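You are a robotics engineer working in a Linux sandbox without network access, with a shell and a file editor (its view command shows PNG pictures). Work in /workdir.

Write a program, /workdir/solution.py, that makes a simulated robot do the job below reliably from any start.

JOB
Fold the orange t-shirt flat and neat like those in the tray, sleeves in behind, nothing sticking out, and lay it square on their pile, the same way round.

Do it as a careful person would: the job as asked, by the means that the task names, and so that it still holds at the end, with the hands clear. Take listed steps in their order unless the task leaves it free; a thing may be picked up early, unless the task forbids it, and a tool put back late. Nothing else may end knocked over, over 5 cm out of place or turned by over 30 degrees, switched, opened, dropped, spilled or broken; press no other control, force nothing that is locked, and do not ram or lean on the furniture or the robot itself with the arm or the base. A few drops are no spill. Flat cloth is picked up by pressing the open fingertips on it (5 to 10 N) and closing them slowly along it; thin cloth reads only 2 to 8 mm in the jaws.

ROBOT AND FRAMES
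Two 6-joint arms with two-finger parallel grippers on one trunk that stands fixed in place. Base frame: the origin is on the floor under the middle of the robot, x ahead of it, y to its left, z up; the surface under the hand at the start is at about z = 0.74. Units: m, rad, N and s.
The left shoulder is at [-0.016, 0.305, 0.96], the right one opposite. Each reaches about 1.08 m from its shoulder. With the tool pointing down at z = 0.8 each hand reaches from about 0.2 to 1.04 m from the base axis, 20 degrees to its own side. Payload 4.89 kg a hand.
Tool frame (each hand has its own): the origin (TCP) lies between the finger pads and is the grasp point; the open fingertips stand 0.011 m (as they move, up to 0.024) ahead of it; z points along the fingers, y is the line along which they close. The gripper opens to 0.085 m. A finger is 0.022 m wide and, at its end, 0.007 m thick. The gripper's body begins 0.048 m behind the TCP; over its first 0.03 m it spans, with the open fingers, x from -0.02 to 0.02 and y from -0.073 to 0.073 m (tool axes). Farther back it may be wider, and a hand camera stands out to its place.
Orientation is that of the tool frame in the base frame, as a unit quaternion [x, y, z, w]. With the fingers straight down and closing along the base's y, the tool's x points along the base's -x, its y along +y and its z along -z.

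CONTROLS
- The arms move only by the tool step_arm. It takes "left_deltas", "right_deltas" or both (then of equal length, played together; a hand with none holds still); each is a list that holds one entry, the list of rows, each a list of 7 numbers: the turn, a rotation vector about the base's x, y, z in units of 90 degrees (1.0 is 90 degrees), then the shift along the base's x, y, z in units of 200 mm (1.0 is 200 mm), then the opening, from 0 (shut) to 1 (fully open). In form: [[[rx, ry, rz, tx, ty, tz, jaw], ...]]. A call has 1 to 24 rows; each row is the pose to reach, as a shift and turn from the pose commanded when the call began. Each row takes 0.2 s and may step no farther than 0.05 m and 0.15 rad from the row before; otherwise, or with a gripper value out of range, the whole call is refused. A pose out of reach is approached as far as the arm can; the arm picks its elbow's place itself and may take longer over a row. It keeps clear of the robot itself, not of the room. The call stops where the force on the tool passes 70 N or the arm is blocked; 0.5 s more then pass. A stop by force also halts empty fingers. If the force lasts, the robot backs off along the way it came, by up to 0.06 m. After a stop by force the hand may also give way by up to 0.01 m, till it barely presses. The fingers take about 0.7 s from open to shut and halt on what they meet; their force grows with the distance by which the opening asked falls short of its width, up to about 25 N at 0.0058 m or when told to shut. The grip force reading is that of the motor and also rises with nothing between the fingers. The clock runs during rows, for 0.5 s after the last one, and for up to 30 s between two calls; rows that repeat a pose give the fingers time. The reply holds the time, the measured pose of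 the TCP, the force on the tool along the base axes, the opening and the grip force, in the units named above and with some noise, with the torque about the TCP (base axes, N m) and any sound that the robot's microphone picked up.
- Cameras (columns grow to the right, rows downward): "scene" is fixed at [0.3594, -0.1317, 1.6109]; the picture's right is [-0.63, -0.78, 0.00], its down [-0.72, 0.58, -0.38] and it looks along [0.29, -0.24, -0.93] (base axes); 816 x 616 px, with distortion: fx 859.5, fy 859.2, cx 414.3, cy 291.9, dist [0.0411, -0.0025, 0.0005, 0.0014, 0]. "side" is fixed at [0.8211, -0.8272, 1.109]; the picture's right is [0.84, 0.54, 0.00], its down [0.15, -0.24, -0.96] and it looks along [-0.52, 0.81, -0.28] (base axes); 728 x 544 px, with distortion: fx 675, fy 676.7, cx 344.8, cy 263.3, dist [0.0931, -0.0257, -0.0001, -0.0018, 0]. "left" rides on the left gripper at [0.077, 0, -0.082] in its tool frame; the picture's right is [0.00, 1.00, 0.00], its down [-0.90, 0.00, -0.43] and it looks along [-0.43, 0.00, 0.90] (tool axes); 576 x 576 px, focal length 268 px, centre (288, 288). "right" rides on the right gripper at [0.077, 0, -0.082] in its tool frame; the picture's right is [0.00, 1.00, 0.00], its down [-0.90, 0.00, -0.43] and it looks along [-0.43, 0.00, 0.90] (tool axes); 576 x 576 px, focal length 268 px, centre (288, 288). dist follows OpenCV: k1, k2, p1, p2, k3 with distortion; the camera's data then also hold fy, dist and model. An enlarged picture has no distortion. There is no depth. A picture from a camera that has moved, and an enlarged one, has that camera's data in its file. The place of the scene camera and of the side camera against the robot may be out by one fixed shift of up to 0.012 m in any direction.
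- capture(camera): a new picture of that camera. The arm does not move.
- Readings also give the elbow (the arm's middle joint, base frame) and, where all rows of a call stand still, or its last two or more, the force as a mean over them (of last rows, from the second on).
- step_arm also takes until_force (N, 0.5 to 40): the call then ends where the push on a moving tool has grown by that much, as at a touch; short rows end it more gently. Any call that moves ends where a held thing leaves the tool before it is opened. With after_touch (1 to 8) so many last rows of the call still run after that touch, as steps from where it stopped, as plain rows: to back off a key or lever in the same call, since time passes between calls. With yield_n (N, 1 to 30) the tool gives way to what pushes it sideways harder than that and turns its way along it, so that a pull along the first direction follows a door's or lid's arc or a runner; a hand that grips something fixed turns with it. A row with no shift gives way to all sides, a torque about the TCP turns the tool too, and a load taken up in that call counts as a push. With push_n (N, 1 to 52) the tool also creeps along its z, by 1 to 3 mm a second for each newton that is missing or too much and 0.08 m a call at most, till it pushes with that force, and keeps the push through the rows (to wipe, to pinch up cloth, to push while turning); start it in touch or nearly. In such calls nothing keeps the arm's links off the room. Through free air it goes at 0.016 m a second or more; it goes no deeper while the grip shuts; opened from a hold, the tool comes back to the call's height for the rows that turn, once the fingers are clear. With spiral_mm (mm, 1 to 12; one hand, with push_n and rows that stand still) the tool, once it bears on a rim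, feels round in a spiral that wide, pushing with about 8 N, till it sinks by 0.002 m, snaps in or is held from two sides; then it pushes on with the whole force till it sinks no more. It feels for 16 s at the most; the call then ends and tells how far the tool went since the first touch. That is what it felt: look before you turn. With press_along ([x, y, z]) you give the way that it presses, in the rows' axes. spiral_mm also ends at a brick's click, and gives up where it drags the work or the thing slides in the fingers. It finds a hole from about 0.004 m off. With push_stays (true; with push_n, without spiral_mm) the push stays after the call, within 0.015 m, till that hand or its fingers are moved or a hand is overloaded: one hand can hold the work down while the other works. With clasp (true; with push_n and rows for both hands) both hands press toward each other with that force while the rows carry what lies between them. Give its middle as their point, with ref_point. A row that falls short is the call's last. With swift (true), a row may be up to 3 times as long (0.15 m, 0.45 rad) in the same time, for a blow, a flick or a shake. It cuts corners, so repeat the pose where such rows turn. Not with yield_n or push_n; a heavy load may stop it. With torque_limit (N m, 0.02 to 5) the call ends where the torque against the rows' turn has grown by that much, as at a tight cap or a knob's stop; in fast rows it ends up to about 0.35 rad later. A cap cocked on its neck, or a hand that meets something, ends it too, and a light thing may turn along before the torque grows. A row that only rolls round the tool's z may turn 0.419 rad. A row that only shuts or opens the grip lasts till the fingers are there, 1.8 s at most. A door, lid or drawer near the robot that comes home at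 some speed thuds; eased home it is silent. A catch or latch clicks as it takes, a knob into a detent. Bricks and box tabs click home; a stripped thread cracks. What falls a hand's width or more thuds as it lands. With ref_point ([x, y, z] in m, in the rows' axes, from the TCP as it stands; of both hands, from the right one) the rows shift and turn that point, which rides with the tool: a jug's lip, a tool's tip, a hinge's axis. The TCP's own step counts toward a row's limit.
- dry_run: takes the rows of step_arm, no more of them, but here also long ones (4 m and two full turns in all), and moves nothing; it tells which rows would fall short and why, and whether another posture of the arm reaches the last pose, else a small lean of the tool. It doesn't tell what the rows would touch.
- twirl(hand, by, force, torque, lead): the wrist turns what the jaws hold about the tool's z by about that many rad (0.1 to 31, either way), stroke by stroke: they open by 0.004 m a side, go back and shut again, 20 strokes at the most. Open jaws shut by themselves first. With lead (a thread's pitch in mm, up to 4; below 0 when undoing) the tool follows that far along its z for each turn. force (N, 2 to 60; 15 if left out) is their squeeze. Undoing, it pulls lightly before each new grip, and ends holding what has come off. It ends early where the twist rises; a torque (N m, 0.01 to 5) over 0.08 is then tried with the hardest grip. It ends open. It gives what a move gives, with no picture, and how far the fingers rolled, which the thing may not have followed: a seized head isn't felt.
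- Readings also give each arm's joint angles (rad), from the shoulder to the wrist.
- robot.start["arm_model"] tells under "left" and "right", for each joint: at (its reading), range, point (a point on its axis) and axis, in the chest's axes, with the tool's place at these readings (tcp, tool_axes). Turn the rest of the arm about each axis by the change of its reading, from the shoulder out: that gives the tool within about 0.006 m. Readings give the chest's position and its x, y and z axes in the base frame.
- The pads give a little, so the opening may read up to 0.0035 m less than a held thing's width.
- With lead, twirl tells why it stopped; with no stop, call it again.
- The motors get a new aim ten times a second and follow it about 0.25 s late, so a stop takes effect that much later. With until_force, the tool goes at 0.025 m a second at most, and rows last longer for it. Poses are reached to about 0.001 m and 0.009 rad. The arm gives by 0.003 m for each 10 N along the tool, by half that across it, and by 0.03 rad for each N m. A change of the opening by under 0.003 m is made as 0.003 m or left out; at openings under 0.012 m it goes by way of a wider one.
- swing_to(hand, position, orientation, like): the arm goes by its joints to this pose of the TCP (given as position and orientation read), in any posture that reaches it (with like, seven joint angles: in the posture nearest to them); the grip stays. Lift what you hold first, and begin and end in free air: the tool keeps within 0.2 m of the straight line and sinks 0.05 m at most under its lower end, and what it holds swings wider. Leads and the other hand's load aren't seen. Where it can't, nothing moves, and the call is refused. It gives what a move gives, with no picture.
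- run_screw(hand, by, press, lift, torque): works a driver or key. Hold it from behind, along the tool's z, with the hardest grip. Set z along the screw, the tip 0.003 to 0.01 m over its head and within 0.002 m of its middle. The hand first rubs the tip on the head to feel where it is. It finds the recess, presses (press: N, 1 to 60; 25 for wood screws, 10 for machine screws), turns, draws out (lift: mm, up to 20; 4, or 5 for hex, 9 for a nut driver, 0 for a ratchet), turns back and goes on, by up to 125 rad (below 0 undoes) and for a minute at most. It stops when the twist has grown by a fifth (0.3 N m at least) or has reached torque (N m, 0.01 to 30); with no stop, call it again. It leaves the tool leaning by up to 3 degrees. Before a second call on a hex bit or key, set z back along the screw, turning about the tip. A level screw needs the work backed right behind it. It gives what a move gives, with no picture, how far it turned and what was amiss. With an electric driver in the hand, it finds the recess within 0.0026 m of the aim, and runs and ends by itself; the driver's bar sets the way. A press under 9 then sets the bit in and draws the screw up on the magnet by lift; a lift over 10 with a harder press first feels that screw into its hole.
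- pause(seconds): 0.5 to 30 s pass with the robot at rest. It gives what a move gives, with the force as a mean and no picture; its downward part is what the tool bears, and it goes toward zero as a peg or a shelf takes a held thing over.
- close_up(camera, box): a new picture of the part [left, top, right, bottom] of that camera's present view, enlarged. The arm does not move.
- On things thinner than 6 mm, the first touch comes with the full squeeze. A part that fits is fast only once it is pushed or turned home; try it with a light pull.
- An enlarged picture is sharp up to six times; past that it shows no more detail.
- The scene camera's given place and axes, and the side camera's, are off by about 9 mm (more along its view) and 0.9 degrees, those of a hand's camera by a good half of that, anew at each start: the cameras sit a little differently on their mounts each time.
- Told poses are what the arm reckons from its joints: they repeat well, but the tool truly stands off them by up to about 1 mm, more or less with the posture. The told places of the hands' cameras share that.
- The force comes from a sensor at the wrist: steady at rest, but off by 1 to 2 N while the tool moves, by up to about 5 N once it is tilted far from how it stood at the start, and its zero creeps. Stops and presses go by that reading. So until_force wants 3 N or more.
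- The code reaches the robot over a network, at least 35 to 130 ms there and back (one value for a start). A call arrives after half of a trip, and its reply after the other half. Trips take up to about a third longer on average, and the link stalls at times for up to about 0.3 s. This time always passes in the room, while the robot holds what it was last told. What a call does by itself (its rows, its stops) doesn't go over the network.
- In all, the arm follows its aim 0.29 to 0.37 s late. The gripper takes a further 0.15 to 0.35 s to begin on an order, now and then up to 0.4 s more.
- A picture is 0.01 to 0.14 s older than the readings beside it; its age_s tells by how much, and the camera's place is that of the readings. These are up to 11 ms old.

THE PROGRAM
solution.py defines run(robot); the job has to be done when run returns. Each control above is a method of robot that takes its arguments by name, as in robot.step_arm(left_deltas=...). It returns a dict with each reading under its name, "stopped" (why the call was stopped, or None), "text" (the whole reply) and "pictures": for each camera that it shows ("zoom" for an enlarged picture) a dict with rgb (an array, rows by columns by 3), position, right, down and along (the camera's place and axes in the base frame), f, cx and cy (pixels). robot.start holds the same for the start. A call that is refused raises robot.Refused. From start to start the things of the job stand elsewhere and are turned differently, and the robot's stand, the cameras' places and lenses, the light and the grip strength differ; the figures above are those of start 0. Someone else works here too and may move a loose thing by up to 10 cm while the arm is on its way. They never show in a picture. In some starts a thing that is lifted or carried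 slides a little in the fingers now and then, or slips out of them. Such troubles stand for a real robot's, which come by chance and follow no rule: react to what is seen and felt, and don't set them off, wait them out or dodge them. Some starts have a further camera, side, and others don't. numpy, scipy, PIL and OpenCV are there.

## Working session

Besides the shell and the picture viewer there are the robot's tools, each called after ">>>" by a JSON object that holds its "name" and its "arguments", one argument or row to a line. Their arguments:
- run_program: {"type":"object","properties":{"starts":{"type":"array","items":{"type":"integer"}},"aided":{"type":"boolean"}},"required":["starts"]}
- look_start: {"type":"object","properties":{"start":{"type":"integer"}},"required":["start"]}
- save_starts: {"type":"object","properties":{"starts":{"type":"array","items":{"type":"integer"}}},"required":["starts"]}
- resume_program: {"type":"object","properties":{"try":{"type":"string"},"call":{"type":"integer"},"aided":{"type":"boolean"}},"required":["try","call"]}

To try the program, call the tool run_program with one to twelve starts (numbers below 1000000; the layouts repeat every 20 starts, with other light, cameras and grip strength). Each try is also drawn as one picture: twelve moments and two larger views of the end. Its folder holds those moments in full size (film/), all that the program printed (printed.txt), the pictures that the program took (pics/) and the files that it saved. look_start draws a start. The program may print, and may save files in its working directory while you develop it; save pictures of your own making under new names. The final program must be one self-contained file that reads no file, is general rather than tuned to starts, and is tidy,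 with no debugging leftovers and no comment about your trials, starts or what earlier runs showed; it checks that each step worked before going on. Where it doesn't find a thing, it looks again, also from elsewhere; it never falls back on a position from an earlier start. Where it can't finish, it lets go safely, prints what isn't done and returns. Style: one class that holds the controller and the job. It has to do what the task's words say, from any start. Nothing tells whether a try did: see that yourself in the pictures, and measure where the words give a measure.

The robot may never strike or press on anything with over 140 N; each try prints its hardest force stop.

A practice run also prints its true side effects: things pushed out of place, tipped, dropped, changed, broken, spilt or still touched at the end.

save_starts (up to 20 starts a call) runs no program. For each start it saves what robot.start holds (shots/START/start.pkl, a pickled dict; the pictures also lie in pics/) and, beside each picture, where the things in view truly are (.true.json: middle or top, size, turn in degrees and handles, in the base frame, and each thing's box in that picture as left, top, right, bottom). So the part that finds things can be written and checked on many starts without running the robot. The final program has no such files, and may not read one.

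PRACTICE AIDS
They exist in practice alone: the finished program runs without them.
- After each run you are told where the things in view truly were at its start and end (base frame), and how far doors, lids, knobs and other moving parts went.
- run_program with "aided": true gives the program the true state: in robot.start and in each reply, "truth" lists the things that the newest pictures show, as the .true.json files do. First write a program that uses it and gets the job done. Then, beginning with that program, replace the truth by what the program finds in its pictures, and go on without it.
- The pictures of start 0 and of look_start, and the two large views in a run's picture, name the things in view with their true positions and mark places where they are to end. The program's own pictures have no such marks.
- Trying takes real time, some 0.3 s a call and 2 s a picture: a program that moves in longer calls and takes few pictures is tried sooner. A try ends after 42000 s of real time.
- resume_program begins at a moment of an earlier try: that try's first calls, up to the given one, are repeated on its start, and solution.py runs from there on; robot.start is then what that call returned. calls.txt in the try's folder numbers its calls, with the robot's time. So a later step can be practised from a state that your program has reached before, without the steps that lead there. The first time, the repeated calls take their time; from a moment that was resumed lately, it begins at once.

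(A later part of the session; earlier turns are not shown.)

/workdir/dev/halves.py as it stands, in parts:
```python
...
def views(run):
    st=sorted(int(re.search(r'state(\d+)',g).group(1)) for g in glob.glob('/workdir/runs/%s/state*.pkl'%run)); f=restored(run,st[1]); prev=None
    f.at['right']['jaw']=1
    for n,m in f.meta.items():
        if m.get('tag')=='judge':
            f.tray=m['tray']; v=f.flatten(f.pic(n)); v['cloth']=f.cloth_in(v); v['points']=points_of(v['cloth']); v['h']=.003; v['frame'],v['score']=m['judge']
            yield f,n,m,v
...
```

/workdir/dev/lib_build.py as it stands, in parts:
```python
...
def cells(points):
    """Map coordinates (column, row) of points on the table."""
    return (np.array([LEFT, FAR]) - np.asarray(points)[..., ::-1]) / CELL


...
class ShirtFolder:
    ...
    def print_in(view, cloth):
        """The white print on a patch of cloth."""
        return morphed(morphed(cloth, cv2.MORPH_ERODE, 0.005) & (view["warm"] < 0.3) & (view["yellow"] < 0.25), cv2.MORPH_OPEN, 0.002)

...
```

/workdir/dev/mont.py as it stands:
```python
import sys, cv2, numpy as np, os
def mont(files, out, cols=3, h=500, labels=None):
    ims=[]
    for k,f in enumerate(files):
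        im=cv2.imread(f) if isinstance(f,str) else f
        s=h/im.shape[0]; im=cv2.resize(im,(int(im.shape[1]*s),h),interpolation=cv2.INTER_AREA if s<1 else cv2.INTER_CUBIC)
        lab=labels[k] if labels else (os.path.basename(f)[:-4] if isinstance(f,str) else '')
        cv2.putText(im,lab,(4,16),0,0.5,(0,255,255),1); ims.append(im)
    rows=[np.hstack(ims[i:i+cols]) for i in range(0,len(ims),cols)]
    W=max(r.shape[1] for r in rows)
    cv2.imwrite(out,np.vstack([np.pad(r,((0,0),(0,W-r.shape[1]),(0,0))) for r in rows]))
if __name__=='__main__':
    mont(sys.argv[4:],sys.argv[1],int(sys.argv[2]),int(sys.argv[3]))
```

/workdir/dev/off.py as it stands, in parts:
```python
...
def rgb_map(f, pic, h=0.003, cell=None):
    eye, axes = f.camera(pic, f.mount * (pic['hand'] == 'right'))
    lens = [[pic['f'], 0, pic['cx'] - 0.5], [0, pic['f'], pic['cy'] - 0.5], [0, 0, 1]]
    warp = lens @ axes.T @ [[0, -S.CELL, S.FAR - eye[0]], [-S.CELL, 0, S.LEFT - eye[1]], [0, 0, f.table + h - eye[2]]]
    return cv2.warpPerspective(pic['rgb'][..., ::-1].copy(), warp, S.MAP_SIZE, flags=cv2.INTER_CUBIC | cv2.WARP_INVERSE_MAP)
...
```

```bash
cd /workdir && cat src/z_dev.py && ls dev
```

```text
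import os, time, json, pickle, traceback
LIMIT = 6500; PAT = True
class Tap:
    def __init__(self, robot, dev): self.r, self.d, self.start, self.Refused = robot, dev, robot.start, robot.Refused
    def __getattr__(self, name):
        def call(**kw):
            d = self.d
            try: r = getattr(self.r, name)(**kw)
            except self.r.Refused as e:
                d.log("REFUSED", name, e); raise
            d.calls += 1
            if name in ("capture", "close_up"):
                d.truth = {t["name"]: t for t in r.get("truth", [])[::-1]}
                d.pic = d.npic = d.npic + 1
                k, p = next(iter(r["pictures"].items()))
                if d.save: cv2.imwrite("p%03d.jpg" % d.npic, p["rgb"][..., ::-1], [1, 95])
                d.meta.append(dict(n=d.npic, call=d.calls, cam=k, stage=d.stage, truth=d.truth, mount=d.mount, table=d.table, tray=d.tray, jaw=d.at["right"]["jaw"], **{a: b for a, b in p.items() if a != "rgb"}))
            else:
                dt = r["time"] - d.now; d.now = r["time"]
                n = len(next(v for k, v in kw.items() if "deltas" in k)[0]) if name == "step_arm" else 0
                short = " SHORT:" + r["text"][:200].replace("\n", " ") if "short" in r.get("text", "") else ""
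                d.log("  #%d %s rows %d dt %.1f %s" % (d.calls, ",".join(k[:7] for k in kw), n, dt, (r["stopped"] or "")[:110] + short),
                      *["| %s %s w%.4f F%s" % (h[0], np.round(r[h + "_position"], 3).tolist(), r[h + "_width"], np.round(r[h + "_wrist_force"], 1).tolist()) for h in HANDS if h + "_deltas" in kw])
            return r
        return call

class Dev(ShirtFolder):
    save = True
    def __init__(self, robot):
        self.t0 = time.time(); self.now = 0; self.calls = self.npic = 0; self.meta = []; self.stage = "start"; self.truth = {}
        self.number = int(os.getcwd().split("start")[-1].split("_")[0]); self.file = open("log.txt", "w")
        super().__init__(Tap(robot, self))
    def log(self, *a):
        print("[%6.1f %5.0f]" % (self.now, time.time() - self.t0), *a, file=self.file, flush=True)
    def tee(self):
        t = self.truth.get("orange t-shirt")
        return t and "corners %s neck %s open %s top %s" % (t["own_corners"], t["neck"], t["lies_open"], t["top_z"])
    def dump(self):
        with open("meta.pkl", "wb") as f: pickle.dump(dict(meta=self.meta, tint=self.tint), f)
    def mark(self, tag, **more):
        self.meta[-1].update(more, tag=tag); self.log("PIC", self.npic, tag, self.tee()); self.dump()
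    def extra(self, tag="extra"):
        if "side" in self.robot.start["pictures"]: self.robot.capture(camera="side"); self.mark(tag)
    def confirm(self, view, xy):
        try: super().confirm(view, xy)
        finally: self.mark("hover", xy=xy)
    def hanging(self, span):
        self.log("span %.3f" % span); self.extra("hang")
    def chose(self, cost, best):
        if best is None: return self.log("CHOSE nothing")
        name, hold, end, sense = best
        self.stage = name.replace(" and ", "+")
        self.log("CHOSE %s cost %.2f from %.0f end %s line %.0f drag %.0f" % (name, cost, np.degrees(hold["frame"][2]), np.round(end[:2], 3), np.degrees(end[2]), np.degrees(end[2] + sense * QUARTER)))
    def fit_shirt(self, view):
        super().fit_shirt(view); self.mark("judge", judge=(view["frame"], view["score"]), centre=view["points"].mean(0))
        self.log("JUDGE", np.round(view["frame"], 3), "score %.0f" % view["score"], {"%s%+d" % k: round(float(v[1]), 2) for k, v in self.corners(view).items()},
                 "print", self.print_frame(view, view["cloth"]) is not None, "waist", bool(self.waist_grips(view)), "halved", self.halved(view))
    def advance(self):
        if self.save:
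            state = {k: v for k, v in vars(self).items() if k in ("table", "at", "middle", "mount", "tint", "tray", "tray_size", "tray_home", "tub", "tub_size", "tub_home", "pile", "pile_size", "pile_top", "history", "ends", "shoulder")}
            state["top"] = None if self.edge is None else np.packbits(self.edge > 0)
            with open("state%d.pkl" % self.calls, "wb") as f: pickle.dump(state, f)
        self.log("ADVANCE after call", self.calls)
        if time.time() - self.t0 > LIMIT and self.history[-1:] not in (["waist and waist"], ["side"], ["stacked"]): self.log("OUT OF TIME"); print("OUT OF TIME"); return True
        return super().advance()
    def troubled(self, trouble):
        self.log("TROUBLE", trouble); self.troubles = getattr(self, "troubles", 0) + 1
    def calibrate(self):
        super().calibrate(); self.log("CAL", np.round(np.degrees(self.mount[:3]), 2), np.round(self.mount[3:] * 1000, 1), "table %.4f top %.4f" % (self.table, self.pile_top))
    def find_pile(self):
        out = super().find_pile(); self.mark("pile", frame=out, box=(-0.2, 0.2, -0.2, 0.2), level=self.pile_top); t = self.truth.get("folded club shirt"); u = self.truth.get("shirt tray")
        self.log("PILE", np.round(out[:2], 3), "%.1f" % np.degrees(out[2]), np.round(self.pile_size, 3), t and (t["centre"], t["yaw"]), "tray", np.round(self.tray, 3), np.round(self.tray_size, 3), u and (u["centre"], u["yaw"])); return out
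    def find_tub(self):
        super().find_tub(); self.mark("tub", frame=self.tub, box=(-0.25, 0.25, -0.2, 0.2), level=0.085); t = self.truth.get("wash tub")
        self.log("TUB", np.round(self.tub[:2], 3), "%.1f" % np.degrees(self.tub[2]), np.round(self.tub_size, 3), t and (t["centre"], t["yaw"] + 90))
    def slide_tub(self, goal):
        self.log("TUBGOAL", np.round(goal, 3)); super().slide_tub(goal)
    def slide_tray(self, goal):
        self.log("SLIDE", np.round(self.tray, 3), "to", np.round(goal, 3)); super().slide_tray(goal); self.log("SLID", np.round(self.tray, 3))
    def open_up(self, view):
        self.stage = "tips"; self.log("OPEN"); super().open_up(view)
    def stack(self, view):
        self.stage = "stack"; self.log("STACK"); super().stack(view)
    def neat_on_pile(self):
        pile = shifted(self.tray, *self.pile)
        for height, yaw in ((0.32, 0.0), (0.16, -1.57)):
            self.photo(pile[:2], height, yaw); self.mark("final", frame=pile, box=(-0.2, 0.2, -0.2, 0.2), level=self.pile_top + 0.015)
        self.extra("final")
        out = super().faults(); self.log("NEAT", np.round(out, 2), self.truth.get("orange t-shirt")); return out
    def faults(self):
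        out = self.neat_on_pile()
        if out.max() < 2 and PAT:
            pile = shifted(self.tray, *self.pile)
            self.travel("right", dict(xy=placed(pile, (-0.097, -0.078)), h=TRANSIT, yaw=pile[2], jaw=0, lean=(0, 0)), dict(h=self.pile_top + 0.07, speed=0.24))
            self.go("right", dict(h=self.pile_top + 0.015, speed=0.08), dict(h=TRANSIT, speed=0.15), dict(jaw=1.0))
            out = self.neat_on_pile()
        return out
    def take_off(self):
        self.stage = "off"; self.log("TAKEOFF"); super().take_off()

def run(robot):
    d = Dev(robot)
    try: d.run()
    except Exception as e:
        d.log(traceback.format_exc()); print("CRASH", repr(e)[:150])
    print(" ".join(h.replace(" and ", "+") for h in d.history)); d.dump()
allmaps.py
ballcheck.py
base.py
base2.py
both.sh
cal.py
calview.py
capfit.npy
capfit.py
caps.py
chain.py
colours.py
dry.py
e1.py
e1b.py
e2.py
e3.py
ed.py
expo.py
fake.py
faults.py
feas.py
fin.sh
finals.py
fit.py
fr.py
geo.py
halves.py
lay.py
lib_build.py
maps.pkl
maps.py
mdp.py
mdpview.py
mk.sh
mont.py
mx.sh
mxs.py
off.py
pixels.npy
pixels.py
pixfit.py
pixplot.py
plan.py
probe1.py
probe2.py
res.sh
resume.py
seq.py
show.py
sides.py
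sim.py
sim_old.py
simall.sh
sol_names.py
steps.py
t1.py
t2.py
t3.py
t4.py
t5.py
t6.py
tags.py
tubeval.py
tubs.py
tubtest.py
why.py
x017.py
x018.py
x020.py
x021.py
xhang.py
xpat.py
xstack.py
xsteps.py
```

View /workdir/view/a.png

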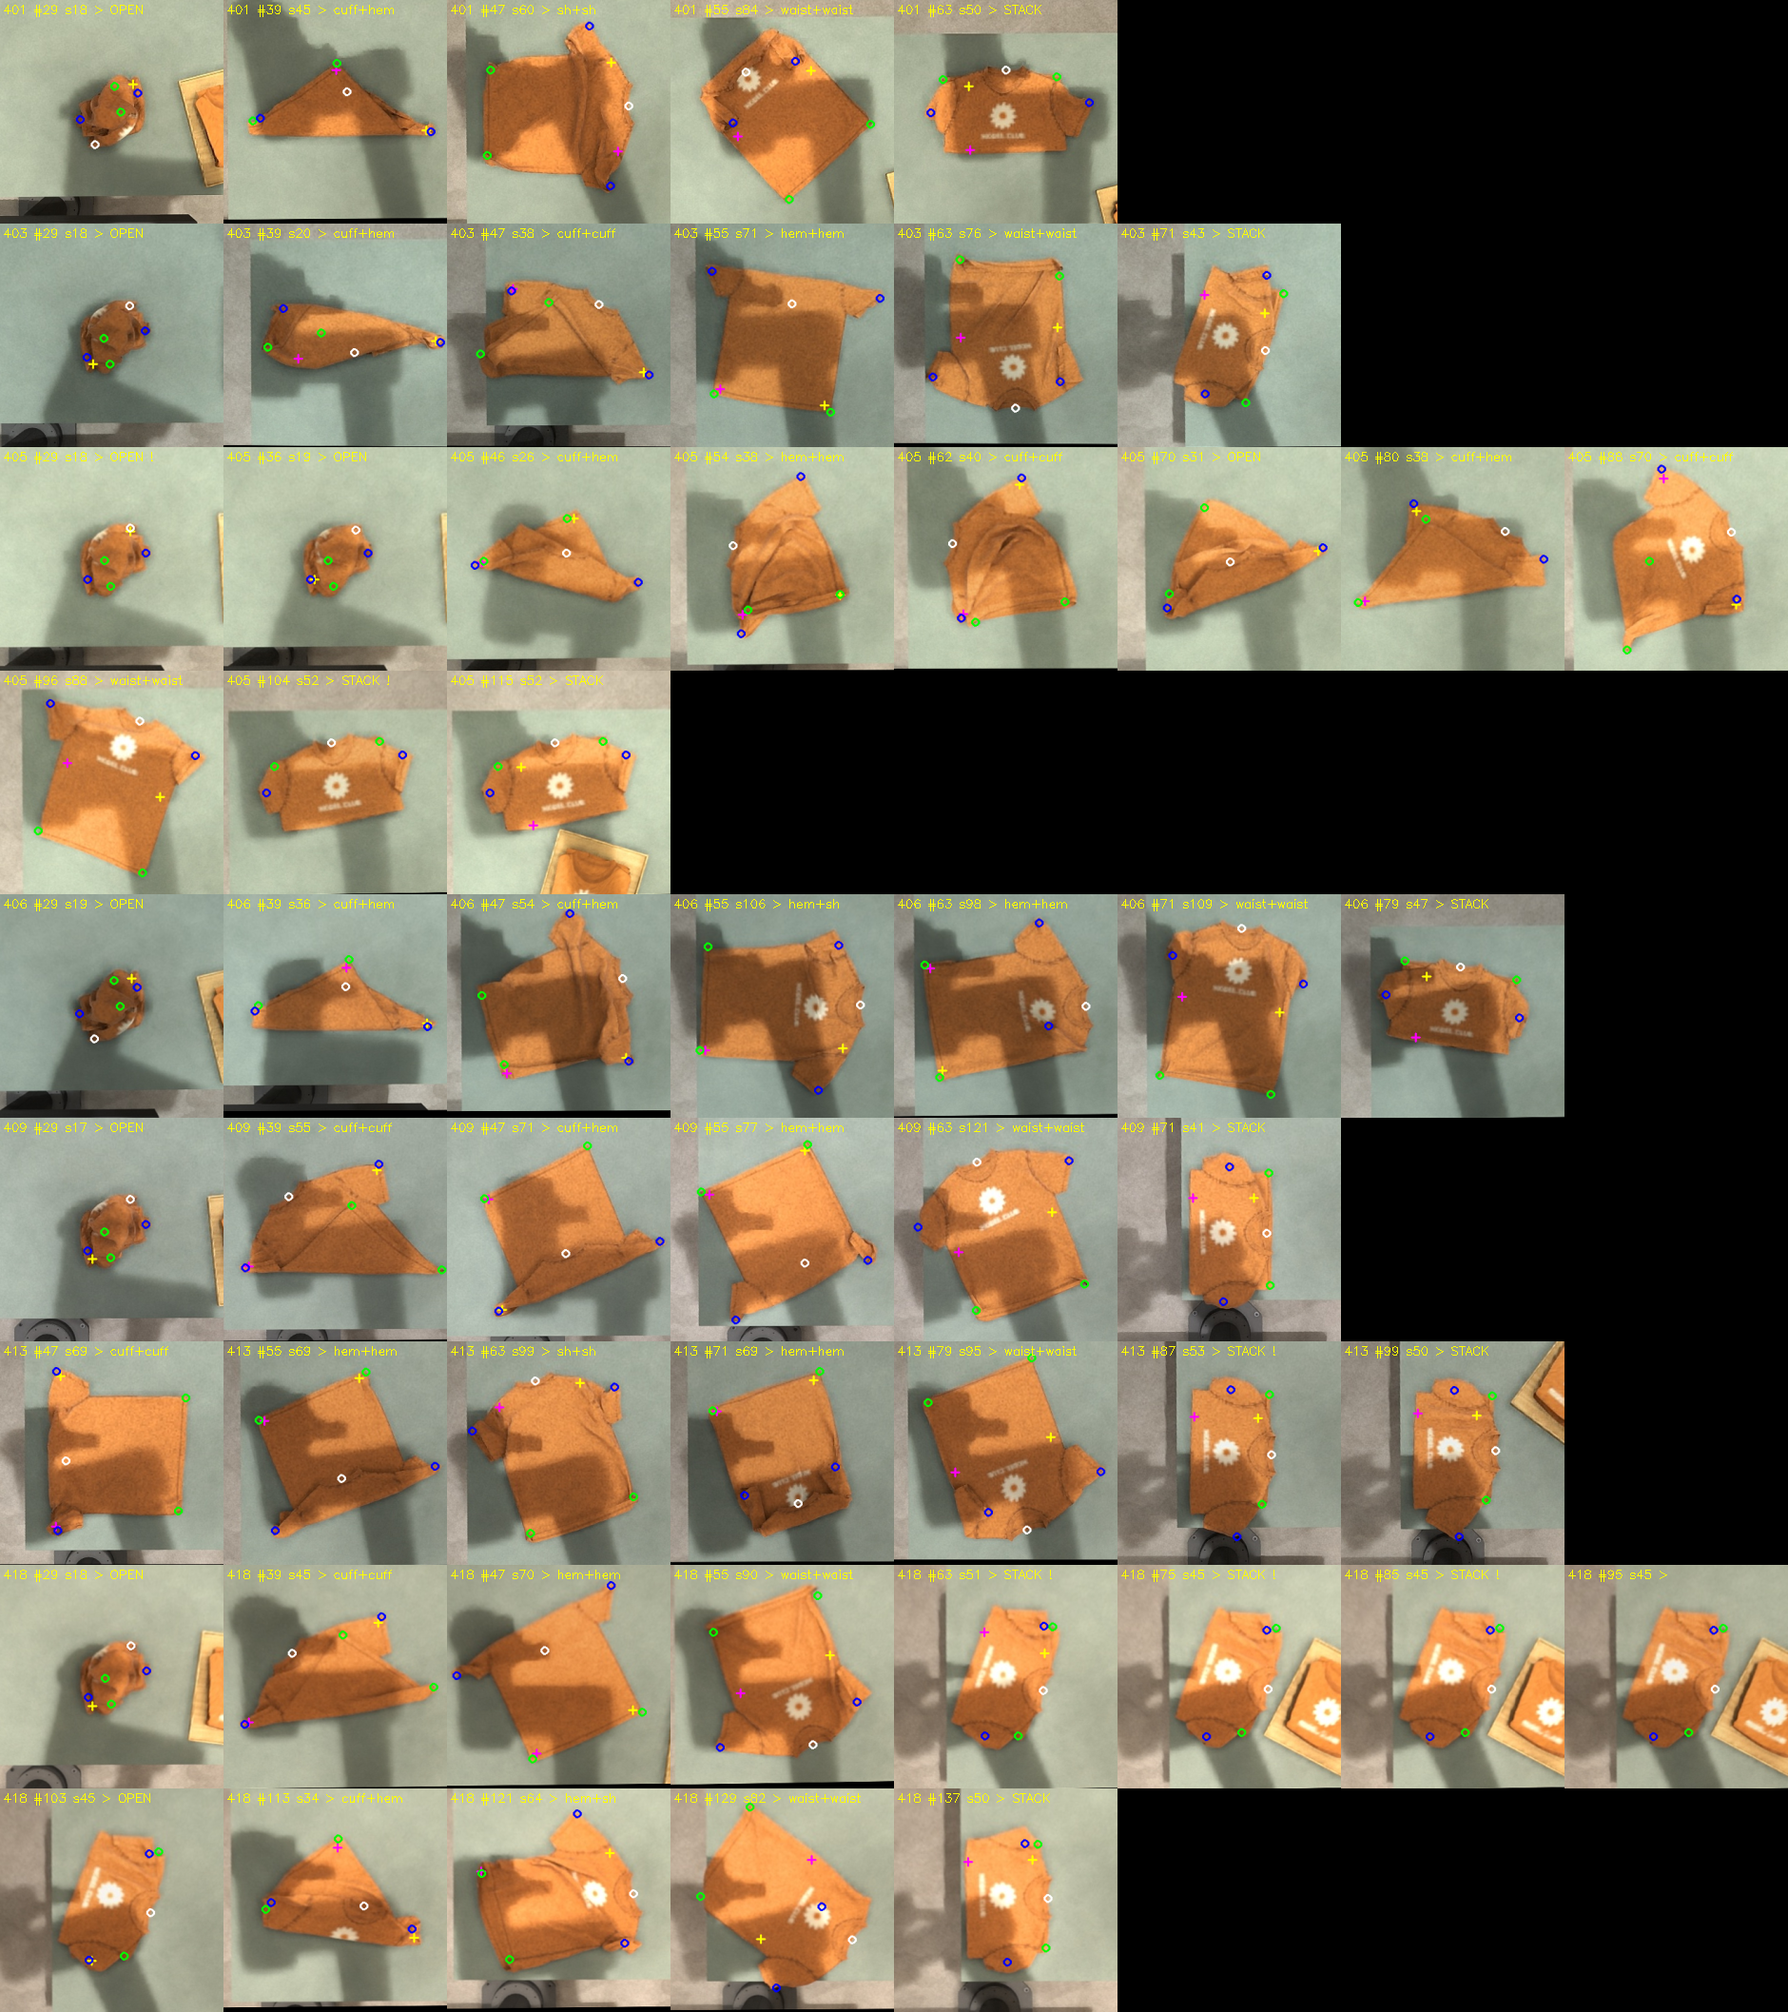

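```bash
cd /workdir && cat dev/halves.py dev/seq.py dev/ed.py dev/finals.py; ls runs | tail -14
```

```text
"""measures after each waist lay: python3 dev/halves.py runs.."""
from why import *
import re,glob
def views(run):
    st=sorted(int(re.search(r'state(\d+)',g).group(1)) for g in glob.glob('/workdir/runs/%s/state*.pkl'%run)); f=restored(run,st[1]); prev=None
    f.at['right']['jaw']=1
    for n,m in f.meta.items():
        if m.get('tag')=='judge':
            f.tray=m['tray']; v=f.flatten(f.pic(n)); v['cloth']=f.cloth_in(v); v['points']=points_of(v['cloth']); v['h']=.003; v['frame'],v['score']=m['judge']
            yield f,n,m,v
if __name__=='__main__':
  for run in sys.argv[1:]:
    last=None
    for f,n,m,view in views(run):
        log=open(f.dir+'/log.txt').read().split('PIC %d judge'%n)[0].split('ADVANCE')[-2]
        if 'CHOSE waist' not in log: continue
        frame=f.print_frame(view,view['cloth'])
        if frame is None: print(run,n,'no print'); continue
        local, across = within(frame, view["points"]), np.arange(-0.12, 0.13, 0.02)
        fold = np.array([f.extent(local, 0, v)[0] for v in across]); slope, middle = np.polyfit(across, fold, 1)
        half = shifted(shifted(frame, EMBLEM + 0.04, 0, -slope), middle - EMBLEM - 0.04); local = f.cloth_within(view, half, 0.235)
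        length = max(f.extent(local, 0, v)[1] for v in across[1:-1]); t=m['truth']['orange t-shirt']; hem=within(half,np.array(t['own_corners'][:2]+[t['neck']])[:,:2])
        print(run[9:],n,'OK ' if f.halved(view) else 'rej','slope %.2f std %.4f mid %.3f len %.3f'%(slope,np.std(fold-slope*across),middle,length),'sides',np.round(f.extent(local,1,.03),3),'edge',np.round(sampled(f.edge,placed(half,[(0,.17),(0,-.17)])),2),'hem',np.round(hem*1000).astype(int).tolist(),re.search(r'CHOSE waist.*cost (.*)',log).group(1))
"""seq.py out cols run[:skip[:count]]..: the judged states warped to the map (robot at the bottom), with the next pinch (yellow) and the true corners"""
import sys, re; from off import *
out, cols = sys.argv[1], int(sys.argv[2]); rows=[]; size = int(os.environ.get('SIZE', 240))
for a in sys.argv[3:]:
    p = a.split(':'); run = p[0]; skip = int(p[1]) if len(p) > 1 else 0; count = int(p[2]) if len(p) > 2 else cols; f=folder(run); ims=[]
    log = open(f.dir + '/log.txt').read()
    for n,m in f.meta.items():
        if m.get('tag')=='judge':
            im=rgb_map(f,f.pic(n)); t=m['truth'].get('orange t-shirt'); c=S.cells(m['centre']).astype(int)
            part = log.split('PIC %d judge' % n)[1].split('ADVANCE')[0]; chose = [x for x in re.findall(r'CHOSE (.*?) cost|(OPEN)|(STACK)', part)]
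            pinch = re.search(r'push_n.*', part)
            for xy in re.findall(r'([lr]) \[([-\d.]+), ([-\d.]+)', pinch.group(0)) if pinch else []:
                cv2.drawMarker(im, tuple(S.cells([float(v) for v in xy[1:]]).astype(int).tolist()), (0, 255, 255) if xy[0] == 'r' else (255, 0, 255), 0, 12, 2)
            if t:
                for q,col in zip(t['own_corners']+[t['neck']],[(0,255,0)]*2+[(255,0,0)]*2+[(255,255,255)]): cv2.circle(im,tuple(S.cells(q[:2]).astype(int).tolist()),5,col,2)
            im=np.pad(im,((200,200),(200,200),(0,0)))[c[1]+35:c[1]+365,c[0]+35:c[0]+365]; im=cv2.resize(im,(size,size),interpolation=cv2.INTER_AREA)
            name = ''.join(chose[0]).replace(' and ', '+').replace('shoulder', 'sh') if chose else ''
            cv2.putText(im,'%s #%d s%.0f > %s%s'%(run.split('start')[1],n,m['judge'][1], name, ' !' * ('TROUBLE' in part)),(3,14),0,0.42,(0,255,255),1); ims.append(im)
    ims=ims[skip:skip+count]; ims += [np.zeros((size,size,3),np.uint8)] * (-len(ims) % cols)
    rows += [np.hstack(ims[i:i + cols]) for i in range(0, len(ims), cols)]
cv2.imwrite(out,np.vstack(rows))
"""edit helpers: each edit is applied on its own and failures are listed, not fatal"""
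A, B, C, D, E, Z = ('/workdir/src/%s.py' % n for n in ('a_head', 'b_motion', 'c_vision', 'd_spread', 'e_fold', 'z_dev'))
def sub(path, old, new):
    s = open(path).read()
    if s.count(old) != 1: return print('FAILED', s.count(old), path, repr(old[:90]))
    open(path, 'w').write(s.replace(old, new))
def span(path, first, last, new):
    """replace from first up to (not including) last; last None = end of file"""
    s = open(path).read()
    if first not in s or (last and last not in s[s.index(first):]): return print('FAILED span', path, repr(first[:60]))
    i = s.index(first); j = s.index(last, i) if last else len(s)
    open(path, 'w').write(s[:i] + new + s[j:])
"""final packets in the true pile frame: python3 finals.py out runs.."""
from off import *
globals().update({k: v for k, v in vars(S).items() if not k.startswith('__')})
ims=[]
for run in sys.argv[2:]:
    f=folder(run); ns=[m['n'] for m in f.meta.values() if m.get('tag')=='final' and m['cam']=='right']
    if not ns: continue
    n=ns[0] if os.environ.get('FIRST') else ns[-2]; m=f.meta[n]; t=m['truth'].get('folded club shirt'); f.mount=m['mount']
    fr=m['frame'] if t is None else np.array([*t['centre'][:2],m['frame'][2]+wrap(np.radians(t['yaw'])-m['frame'][2],QUARTER)])
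    im,to=in_frame(f,f.pic(n),fr,0.0008,(-.17,.17,-.15,.15),0.06)
    for d,c in ((0,(0,255,0)),(.03,(0,0,255)),(-.05,(255,0,0))): cv2.polylines(im,[to(rectangle(np.array([.244,.215])+d))],True,c,1)
    s=m['truth'].get('orange t-shirt')
    if s:
        for p in to(within(fr,np.array(s['corners'])[:,:2])): cv2.circle(im,tuple(p.tolist()),4,(255,255,0),-1)
        for p in to(within(fr,np.array(s['own_corners']+[s['neck']])[:,:2])): cv2.circle(im,tuple(p.tolist()),3,(255,0,255),-1)
    cv2.putText(im,'%s top %s'%(run[9:],s and s['top_z']),(5,18),0,.6,(0,0,0),2); ims.append(im)
while len(ims)%4: ims.append(ims[0]*0)
cv2.imwrite(sys.argv[1],np.vstack([np.hstack(ims[i:i+4]) for i in range(0,len(ims),4)]))
034_start208
035_start208
036_start400
036_start401
036_start403
036_start405
036_start406
036_start407
036_start409
036_start410
036_start413
036_start414
036_start416
036_start418
```

```bash
cd /workdir && cat dev/why.py dev/off.py | head -90; PYTHONPATH=dev:$PYTHONPATH python3 dev/halves.py 036_start400 036_start407 036_start410 2>&1 | cut -c1-220
```

```text
from off import *
globals().update({k: v for k, v in vars(S).items() if not k.startswith('__')})
def breakdown(self, stations, tray, parts=3):
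    room, turns = self.rehearse(stations, tray, parts); st = self.turned(stations, turns); out = {}; B = {}
    for hand in st[0]:
        path = self.path_of([s[hand] for s in st], parts)
        twist = path['yaw'] - self.reach(hand, path['xy'], 0.0)[0]
        m, radii = self.balls(hand, path); m, radii = m[:, :-1], radii[:-1]; B[hand] = m; xy, height = m[..., :2], m[..., 2] - self.table
        tilt = np.arccos(-self.tool_axes(hand, path)[1][..., 2])
        d = dict(things=(np.hypot(np.maximum(sampled(self.room, xy), 0), np.maximum(height - 0.09, 0)) - radii).min(1), cam=height[:, -1] - radii[-1], spare=self.spare(hand, path['xy'], path['h']),
                 twist=0.1 * (TWIST + 0.1 - abs(twist)), tilt=0.1 * (0.62 + 10 * np.maximum(path['h'], 0) - tilt))
        if tray is not None: d['tray'] = (np.hypot(np.maximum(self.tray_gap(xy, tray), 0), np.maximum(height - 0.03, 0)) - radii).min(1)
        out.update({hand[0] + n: v for n, v in d.items()})
    if len(B) == 2:
        g = self.gaps(B['left'][None], B['right'][None], radii); out['arms'] = g.min((-2, -1))
        i = out['arms'].argmin(); pair = tuple(map(int, np.unravel_index(g[i].argmin(), g[i].shape)))
    return 'room %.3f ' % room + ' '.join('%s@%.1f %.3f' % (n, v.argmin() / parts, v.min()) + (' L%d-R%d' % pair if n == 'arms' else '') for n, v in out.items() if v.min() < 0.025)
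def restored(run, state):
    f = folder(run); saved = pickle.load(open('/workdir/runs/%s/state%d.pkl' % (run, state), 'rb')); top = saved.pop('top'); vars(f).update(saved)
    f.edge = depth_in(np.unpackbits(top)[:MAP_SIZE[0] * MAP_SIZE[1]].reshape(MAP_SIZE[::-1]) > 0); f.room = np.ones_like(f.edge); return f
"""offline access to a run's pictures through the solution's vision code"""
import sys, pickle, cv2, numpy as np, importlib.util
sys.path.insert(0,'/workdir/dev')
from mont import mont
def load_solution(path='/workdir/solution.py'):
    spec = importlib.util.spec_from_file_location('sol', path); m = importlib.util.module_from_spec(spec); spec.loader.exec_module(m); return m
import os
S = load_solution(os.environ.get('SOL', '/workdir/dev/lib_build.py'))
class R: pass
def folder(run):
    d = '/workdir/runs/' + run
    pk = pickle.load(open(d + '/meta.pkl', 'rb'))
    k = int(run.split('start')[-1].split('_')[0]) % 20
    r = R(); r.start = pickle.load(open('/workdir/shots/%d/start.pkl' % k, 'rb'))
    f = S.ShirtFolder(r); f.meta = {m['n']: m for m in pk['meta']}; f.dir = d; f.tint = pk['tint']
    last = pk['meta'][-1]; f.mount, f.table = last['mount'], last['table']
    def pic(n):
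        m = dict(f.meta[n]); m['rgb'] = cv2.imread('%s/p%03d.jpg' % (d, n))[..., ::-1].copy(); m['hand'] = m['cam']; return m
    f.pic = pic
    return f
def feed(f, numbers):
    it = iter(numbers); f.photo = lambda *a, **k: f.pic(next(it))
def rgb_map(f, pic, h=0.003, cell=None):
    eye, axes = f.camera(pic, f.mount * (pic['hand'] == 'right'))
    lens = [[pic['f'], 0, pic['cx'] - 0.5], [0, pic['f'], pic['cy'] - 0.5], [0, 0, 1]]
    warp = lens @ axes.T @ [[0, -S.CELL, S.FAR - eye[0]], [-S.CELL, 0, S.LEFT - eye[1]], [0, 0, f.table + h - eye[2]]]
    return cv2.warpPerspective(pic['rgb'][..., ::-1].copy(), warp, S.MAP_SIZE, flags=cv2.INTER_CUBIC | cv2.WARP_INVERSE_MAP)
def outline(im, mask, colour):
    cs, _ = cv2.findContours(mask.astype(np.uint8), cv2.RETR_LIST, cv2.CHAIN_APPROX_NONE); cv2.drawContours(im, cs, -1, colour, 1)
def in_frame(f, pic, frame, res=0.001, box=(-0.06, 0.54, -0.33, 0.33), h=0.003):
    """picture warped into a shirt frame: collar up"""
    eye, axes = f.camera(pic, f.mount * (pic['hand'] == 'right'))
    U, V = np.meshgrid(np.arange(box[1], box[0], -res), np.arange(box[3], box[2], -res), indexing='ij')
    P = np.dstack([S.placed(frame, np.dstack([U, V])), np.full_like(U, f.table + h)])
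    d = (P - eye) @ axes
    uv = (d[..., :2] / d[..., 2:] * pic['f'] + [pic['cx'] - 0.5, pic['cy'] - 0.5]).astype(np.float32)
    im = cv2.remap(pic['rgb'][..., ::-1].copy(), uv[..., 0], uv[..., 1], cv2.INTER_CUBIC)
    to = lambda p: np.round(np.stack([(box[3] - np.asarray(p)[..., 1]) / res, (box[1] - np.asarray(p)[..., 0]) / res], -1)).astype(np.int32)
    return im, to
def maps(k):
    m=pickle.load(open('/workdir/dev/maps.pkl','rb'))[k]
    return {n:np.unpackbits(v)[:S.MAP_SIZE[0]*S.MAP_SIZE[1]].reshape(S.MAP_SIZE[::-1])>0 for n,v in m.items()}

def furnish(f, k):
    m = maps(k); f.edge = S.depth_in(m['top']); f.tray, f.tray_size = f.box(m["tray"], 0.0, "tray"); f.tray_size = f.tray_size - 0.016
    f.room = -S.depth_in(S.hulls([p for p in S.patches(m['things']) if cv2.contourArea(p) * S.CELL ** 2 > 0.01])) - 0.01
036_start400 55 no print
036_start400 81 no print
036_start400 155 no print
036_start400 179 no print
036_start407 87 no print
036_start407 103 no print
407 179 OK  slope 0.00 std 0.0006 mid 0.223 len 0.256 sides [-0.175  0.187] edge [0.04 0.03] hem [[180, 122], [205, -131], [239, -1]] 0.32 from 193 end [ 0.46 -0.1 ] line 90 drag 180
410 63 rej slope -0.15 std 0.0024 mid 0.251 len 0.249 sides [-0.222  0.204] edge [ 0.01 -0.  ] hem [[249, 170], [200, -158], [216, -19]] 1.71 from 75 end [0.72 0.06] line 170 drag 80
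410 89 rej slope -0.10 std 0.0006 mid 0.234 len 0.253 sides [-0.18   0.198] edge [0. 0.] hem [[222, 157], [158, -176], [240, -13]] 2.00 from 191 end [0.72 0.06] line 170 drag 80
410 202 rej slope -0.11 std 0.0029 mid 0.241 len 0.247 sides [-0.195  0.198] edge [ 0.01 -0.01] hem [[242, 159], [208, -180], [233, -10]] 2.82 from 96 end [0.74 0.06] line 170 drag 80
```

```bash
cd /workdir && cat > dev/t7.py <<'EOF'
from halves import *
ims=[]
for run,ns in (('036_start400',(55,81)),('036_start407',(87,103)),('036_start406',(71,79)),('036_start403',(63,71))):
    for f,n,m,v in views(run):
        if n in ns:
            t=m['truth']['orange t-shirt']; c=cells(np.array(t['neck'][:2])*.5+.5*v['points'].mean(0)).astype(int)
            cut=lambda im:cv2.resize(im[c[1]-70:c[1]+70,c[0]-70:c[0]+70],(280,280),interpolation=cv2.INTER_NEAREST)
            g=lambda a:cv2.cvtColor(np.clip(a*255,0,255).astype(np.uint8),cv2.COLOR_GRAY2BGR)
            med=np.median(v['tone'][v['cloth']])
            ims.append(np.vstack([cut(rgb_map(f,f.pic(n))),cut(g(v['tone']/med*.8)),cut(g(f.print_in(v,v['cloth'])*1.0))])); print(run,n,med)
cv2.imwrite('/workdir/view/a.png',np.hstack(ims))
EOF
PYTHONPATH=dev:$PYTHONPATH python3 dev/t7.py
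```

```text
036_start400 55 0.36716675758361816
036_start400 81 0.3544778823852539
036_start407 87 0.31695473194122314
036_start407 103 0.3002173900604248
036_start406 71 0.5309682488441467
036_start406 79 0.5393714904785156
036_start403 63 0.5322103500366211
036_start403 71 0.5196576118469238
```

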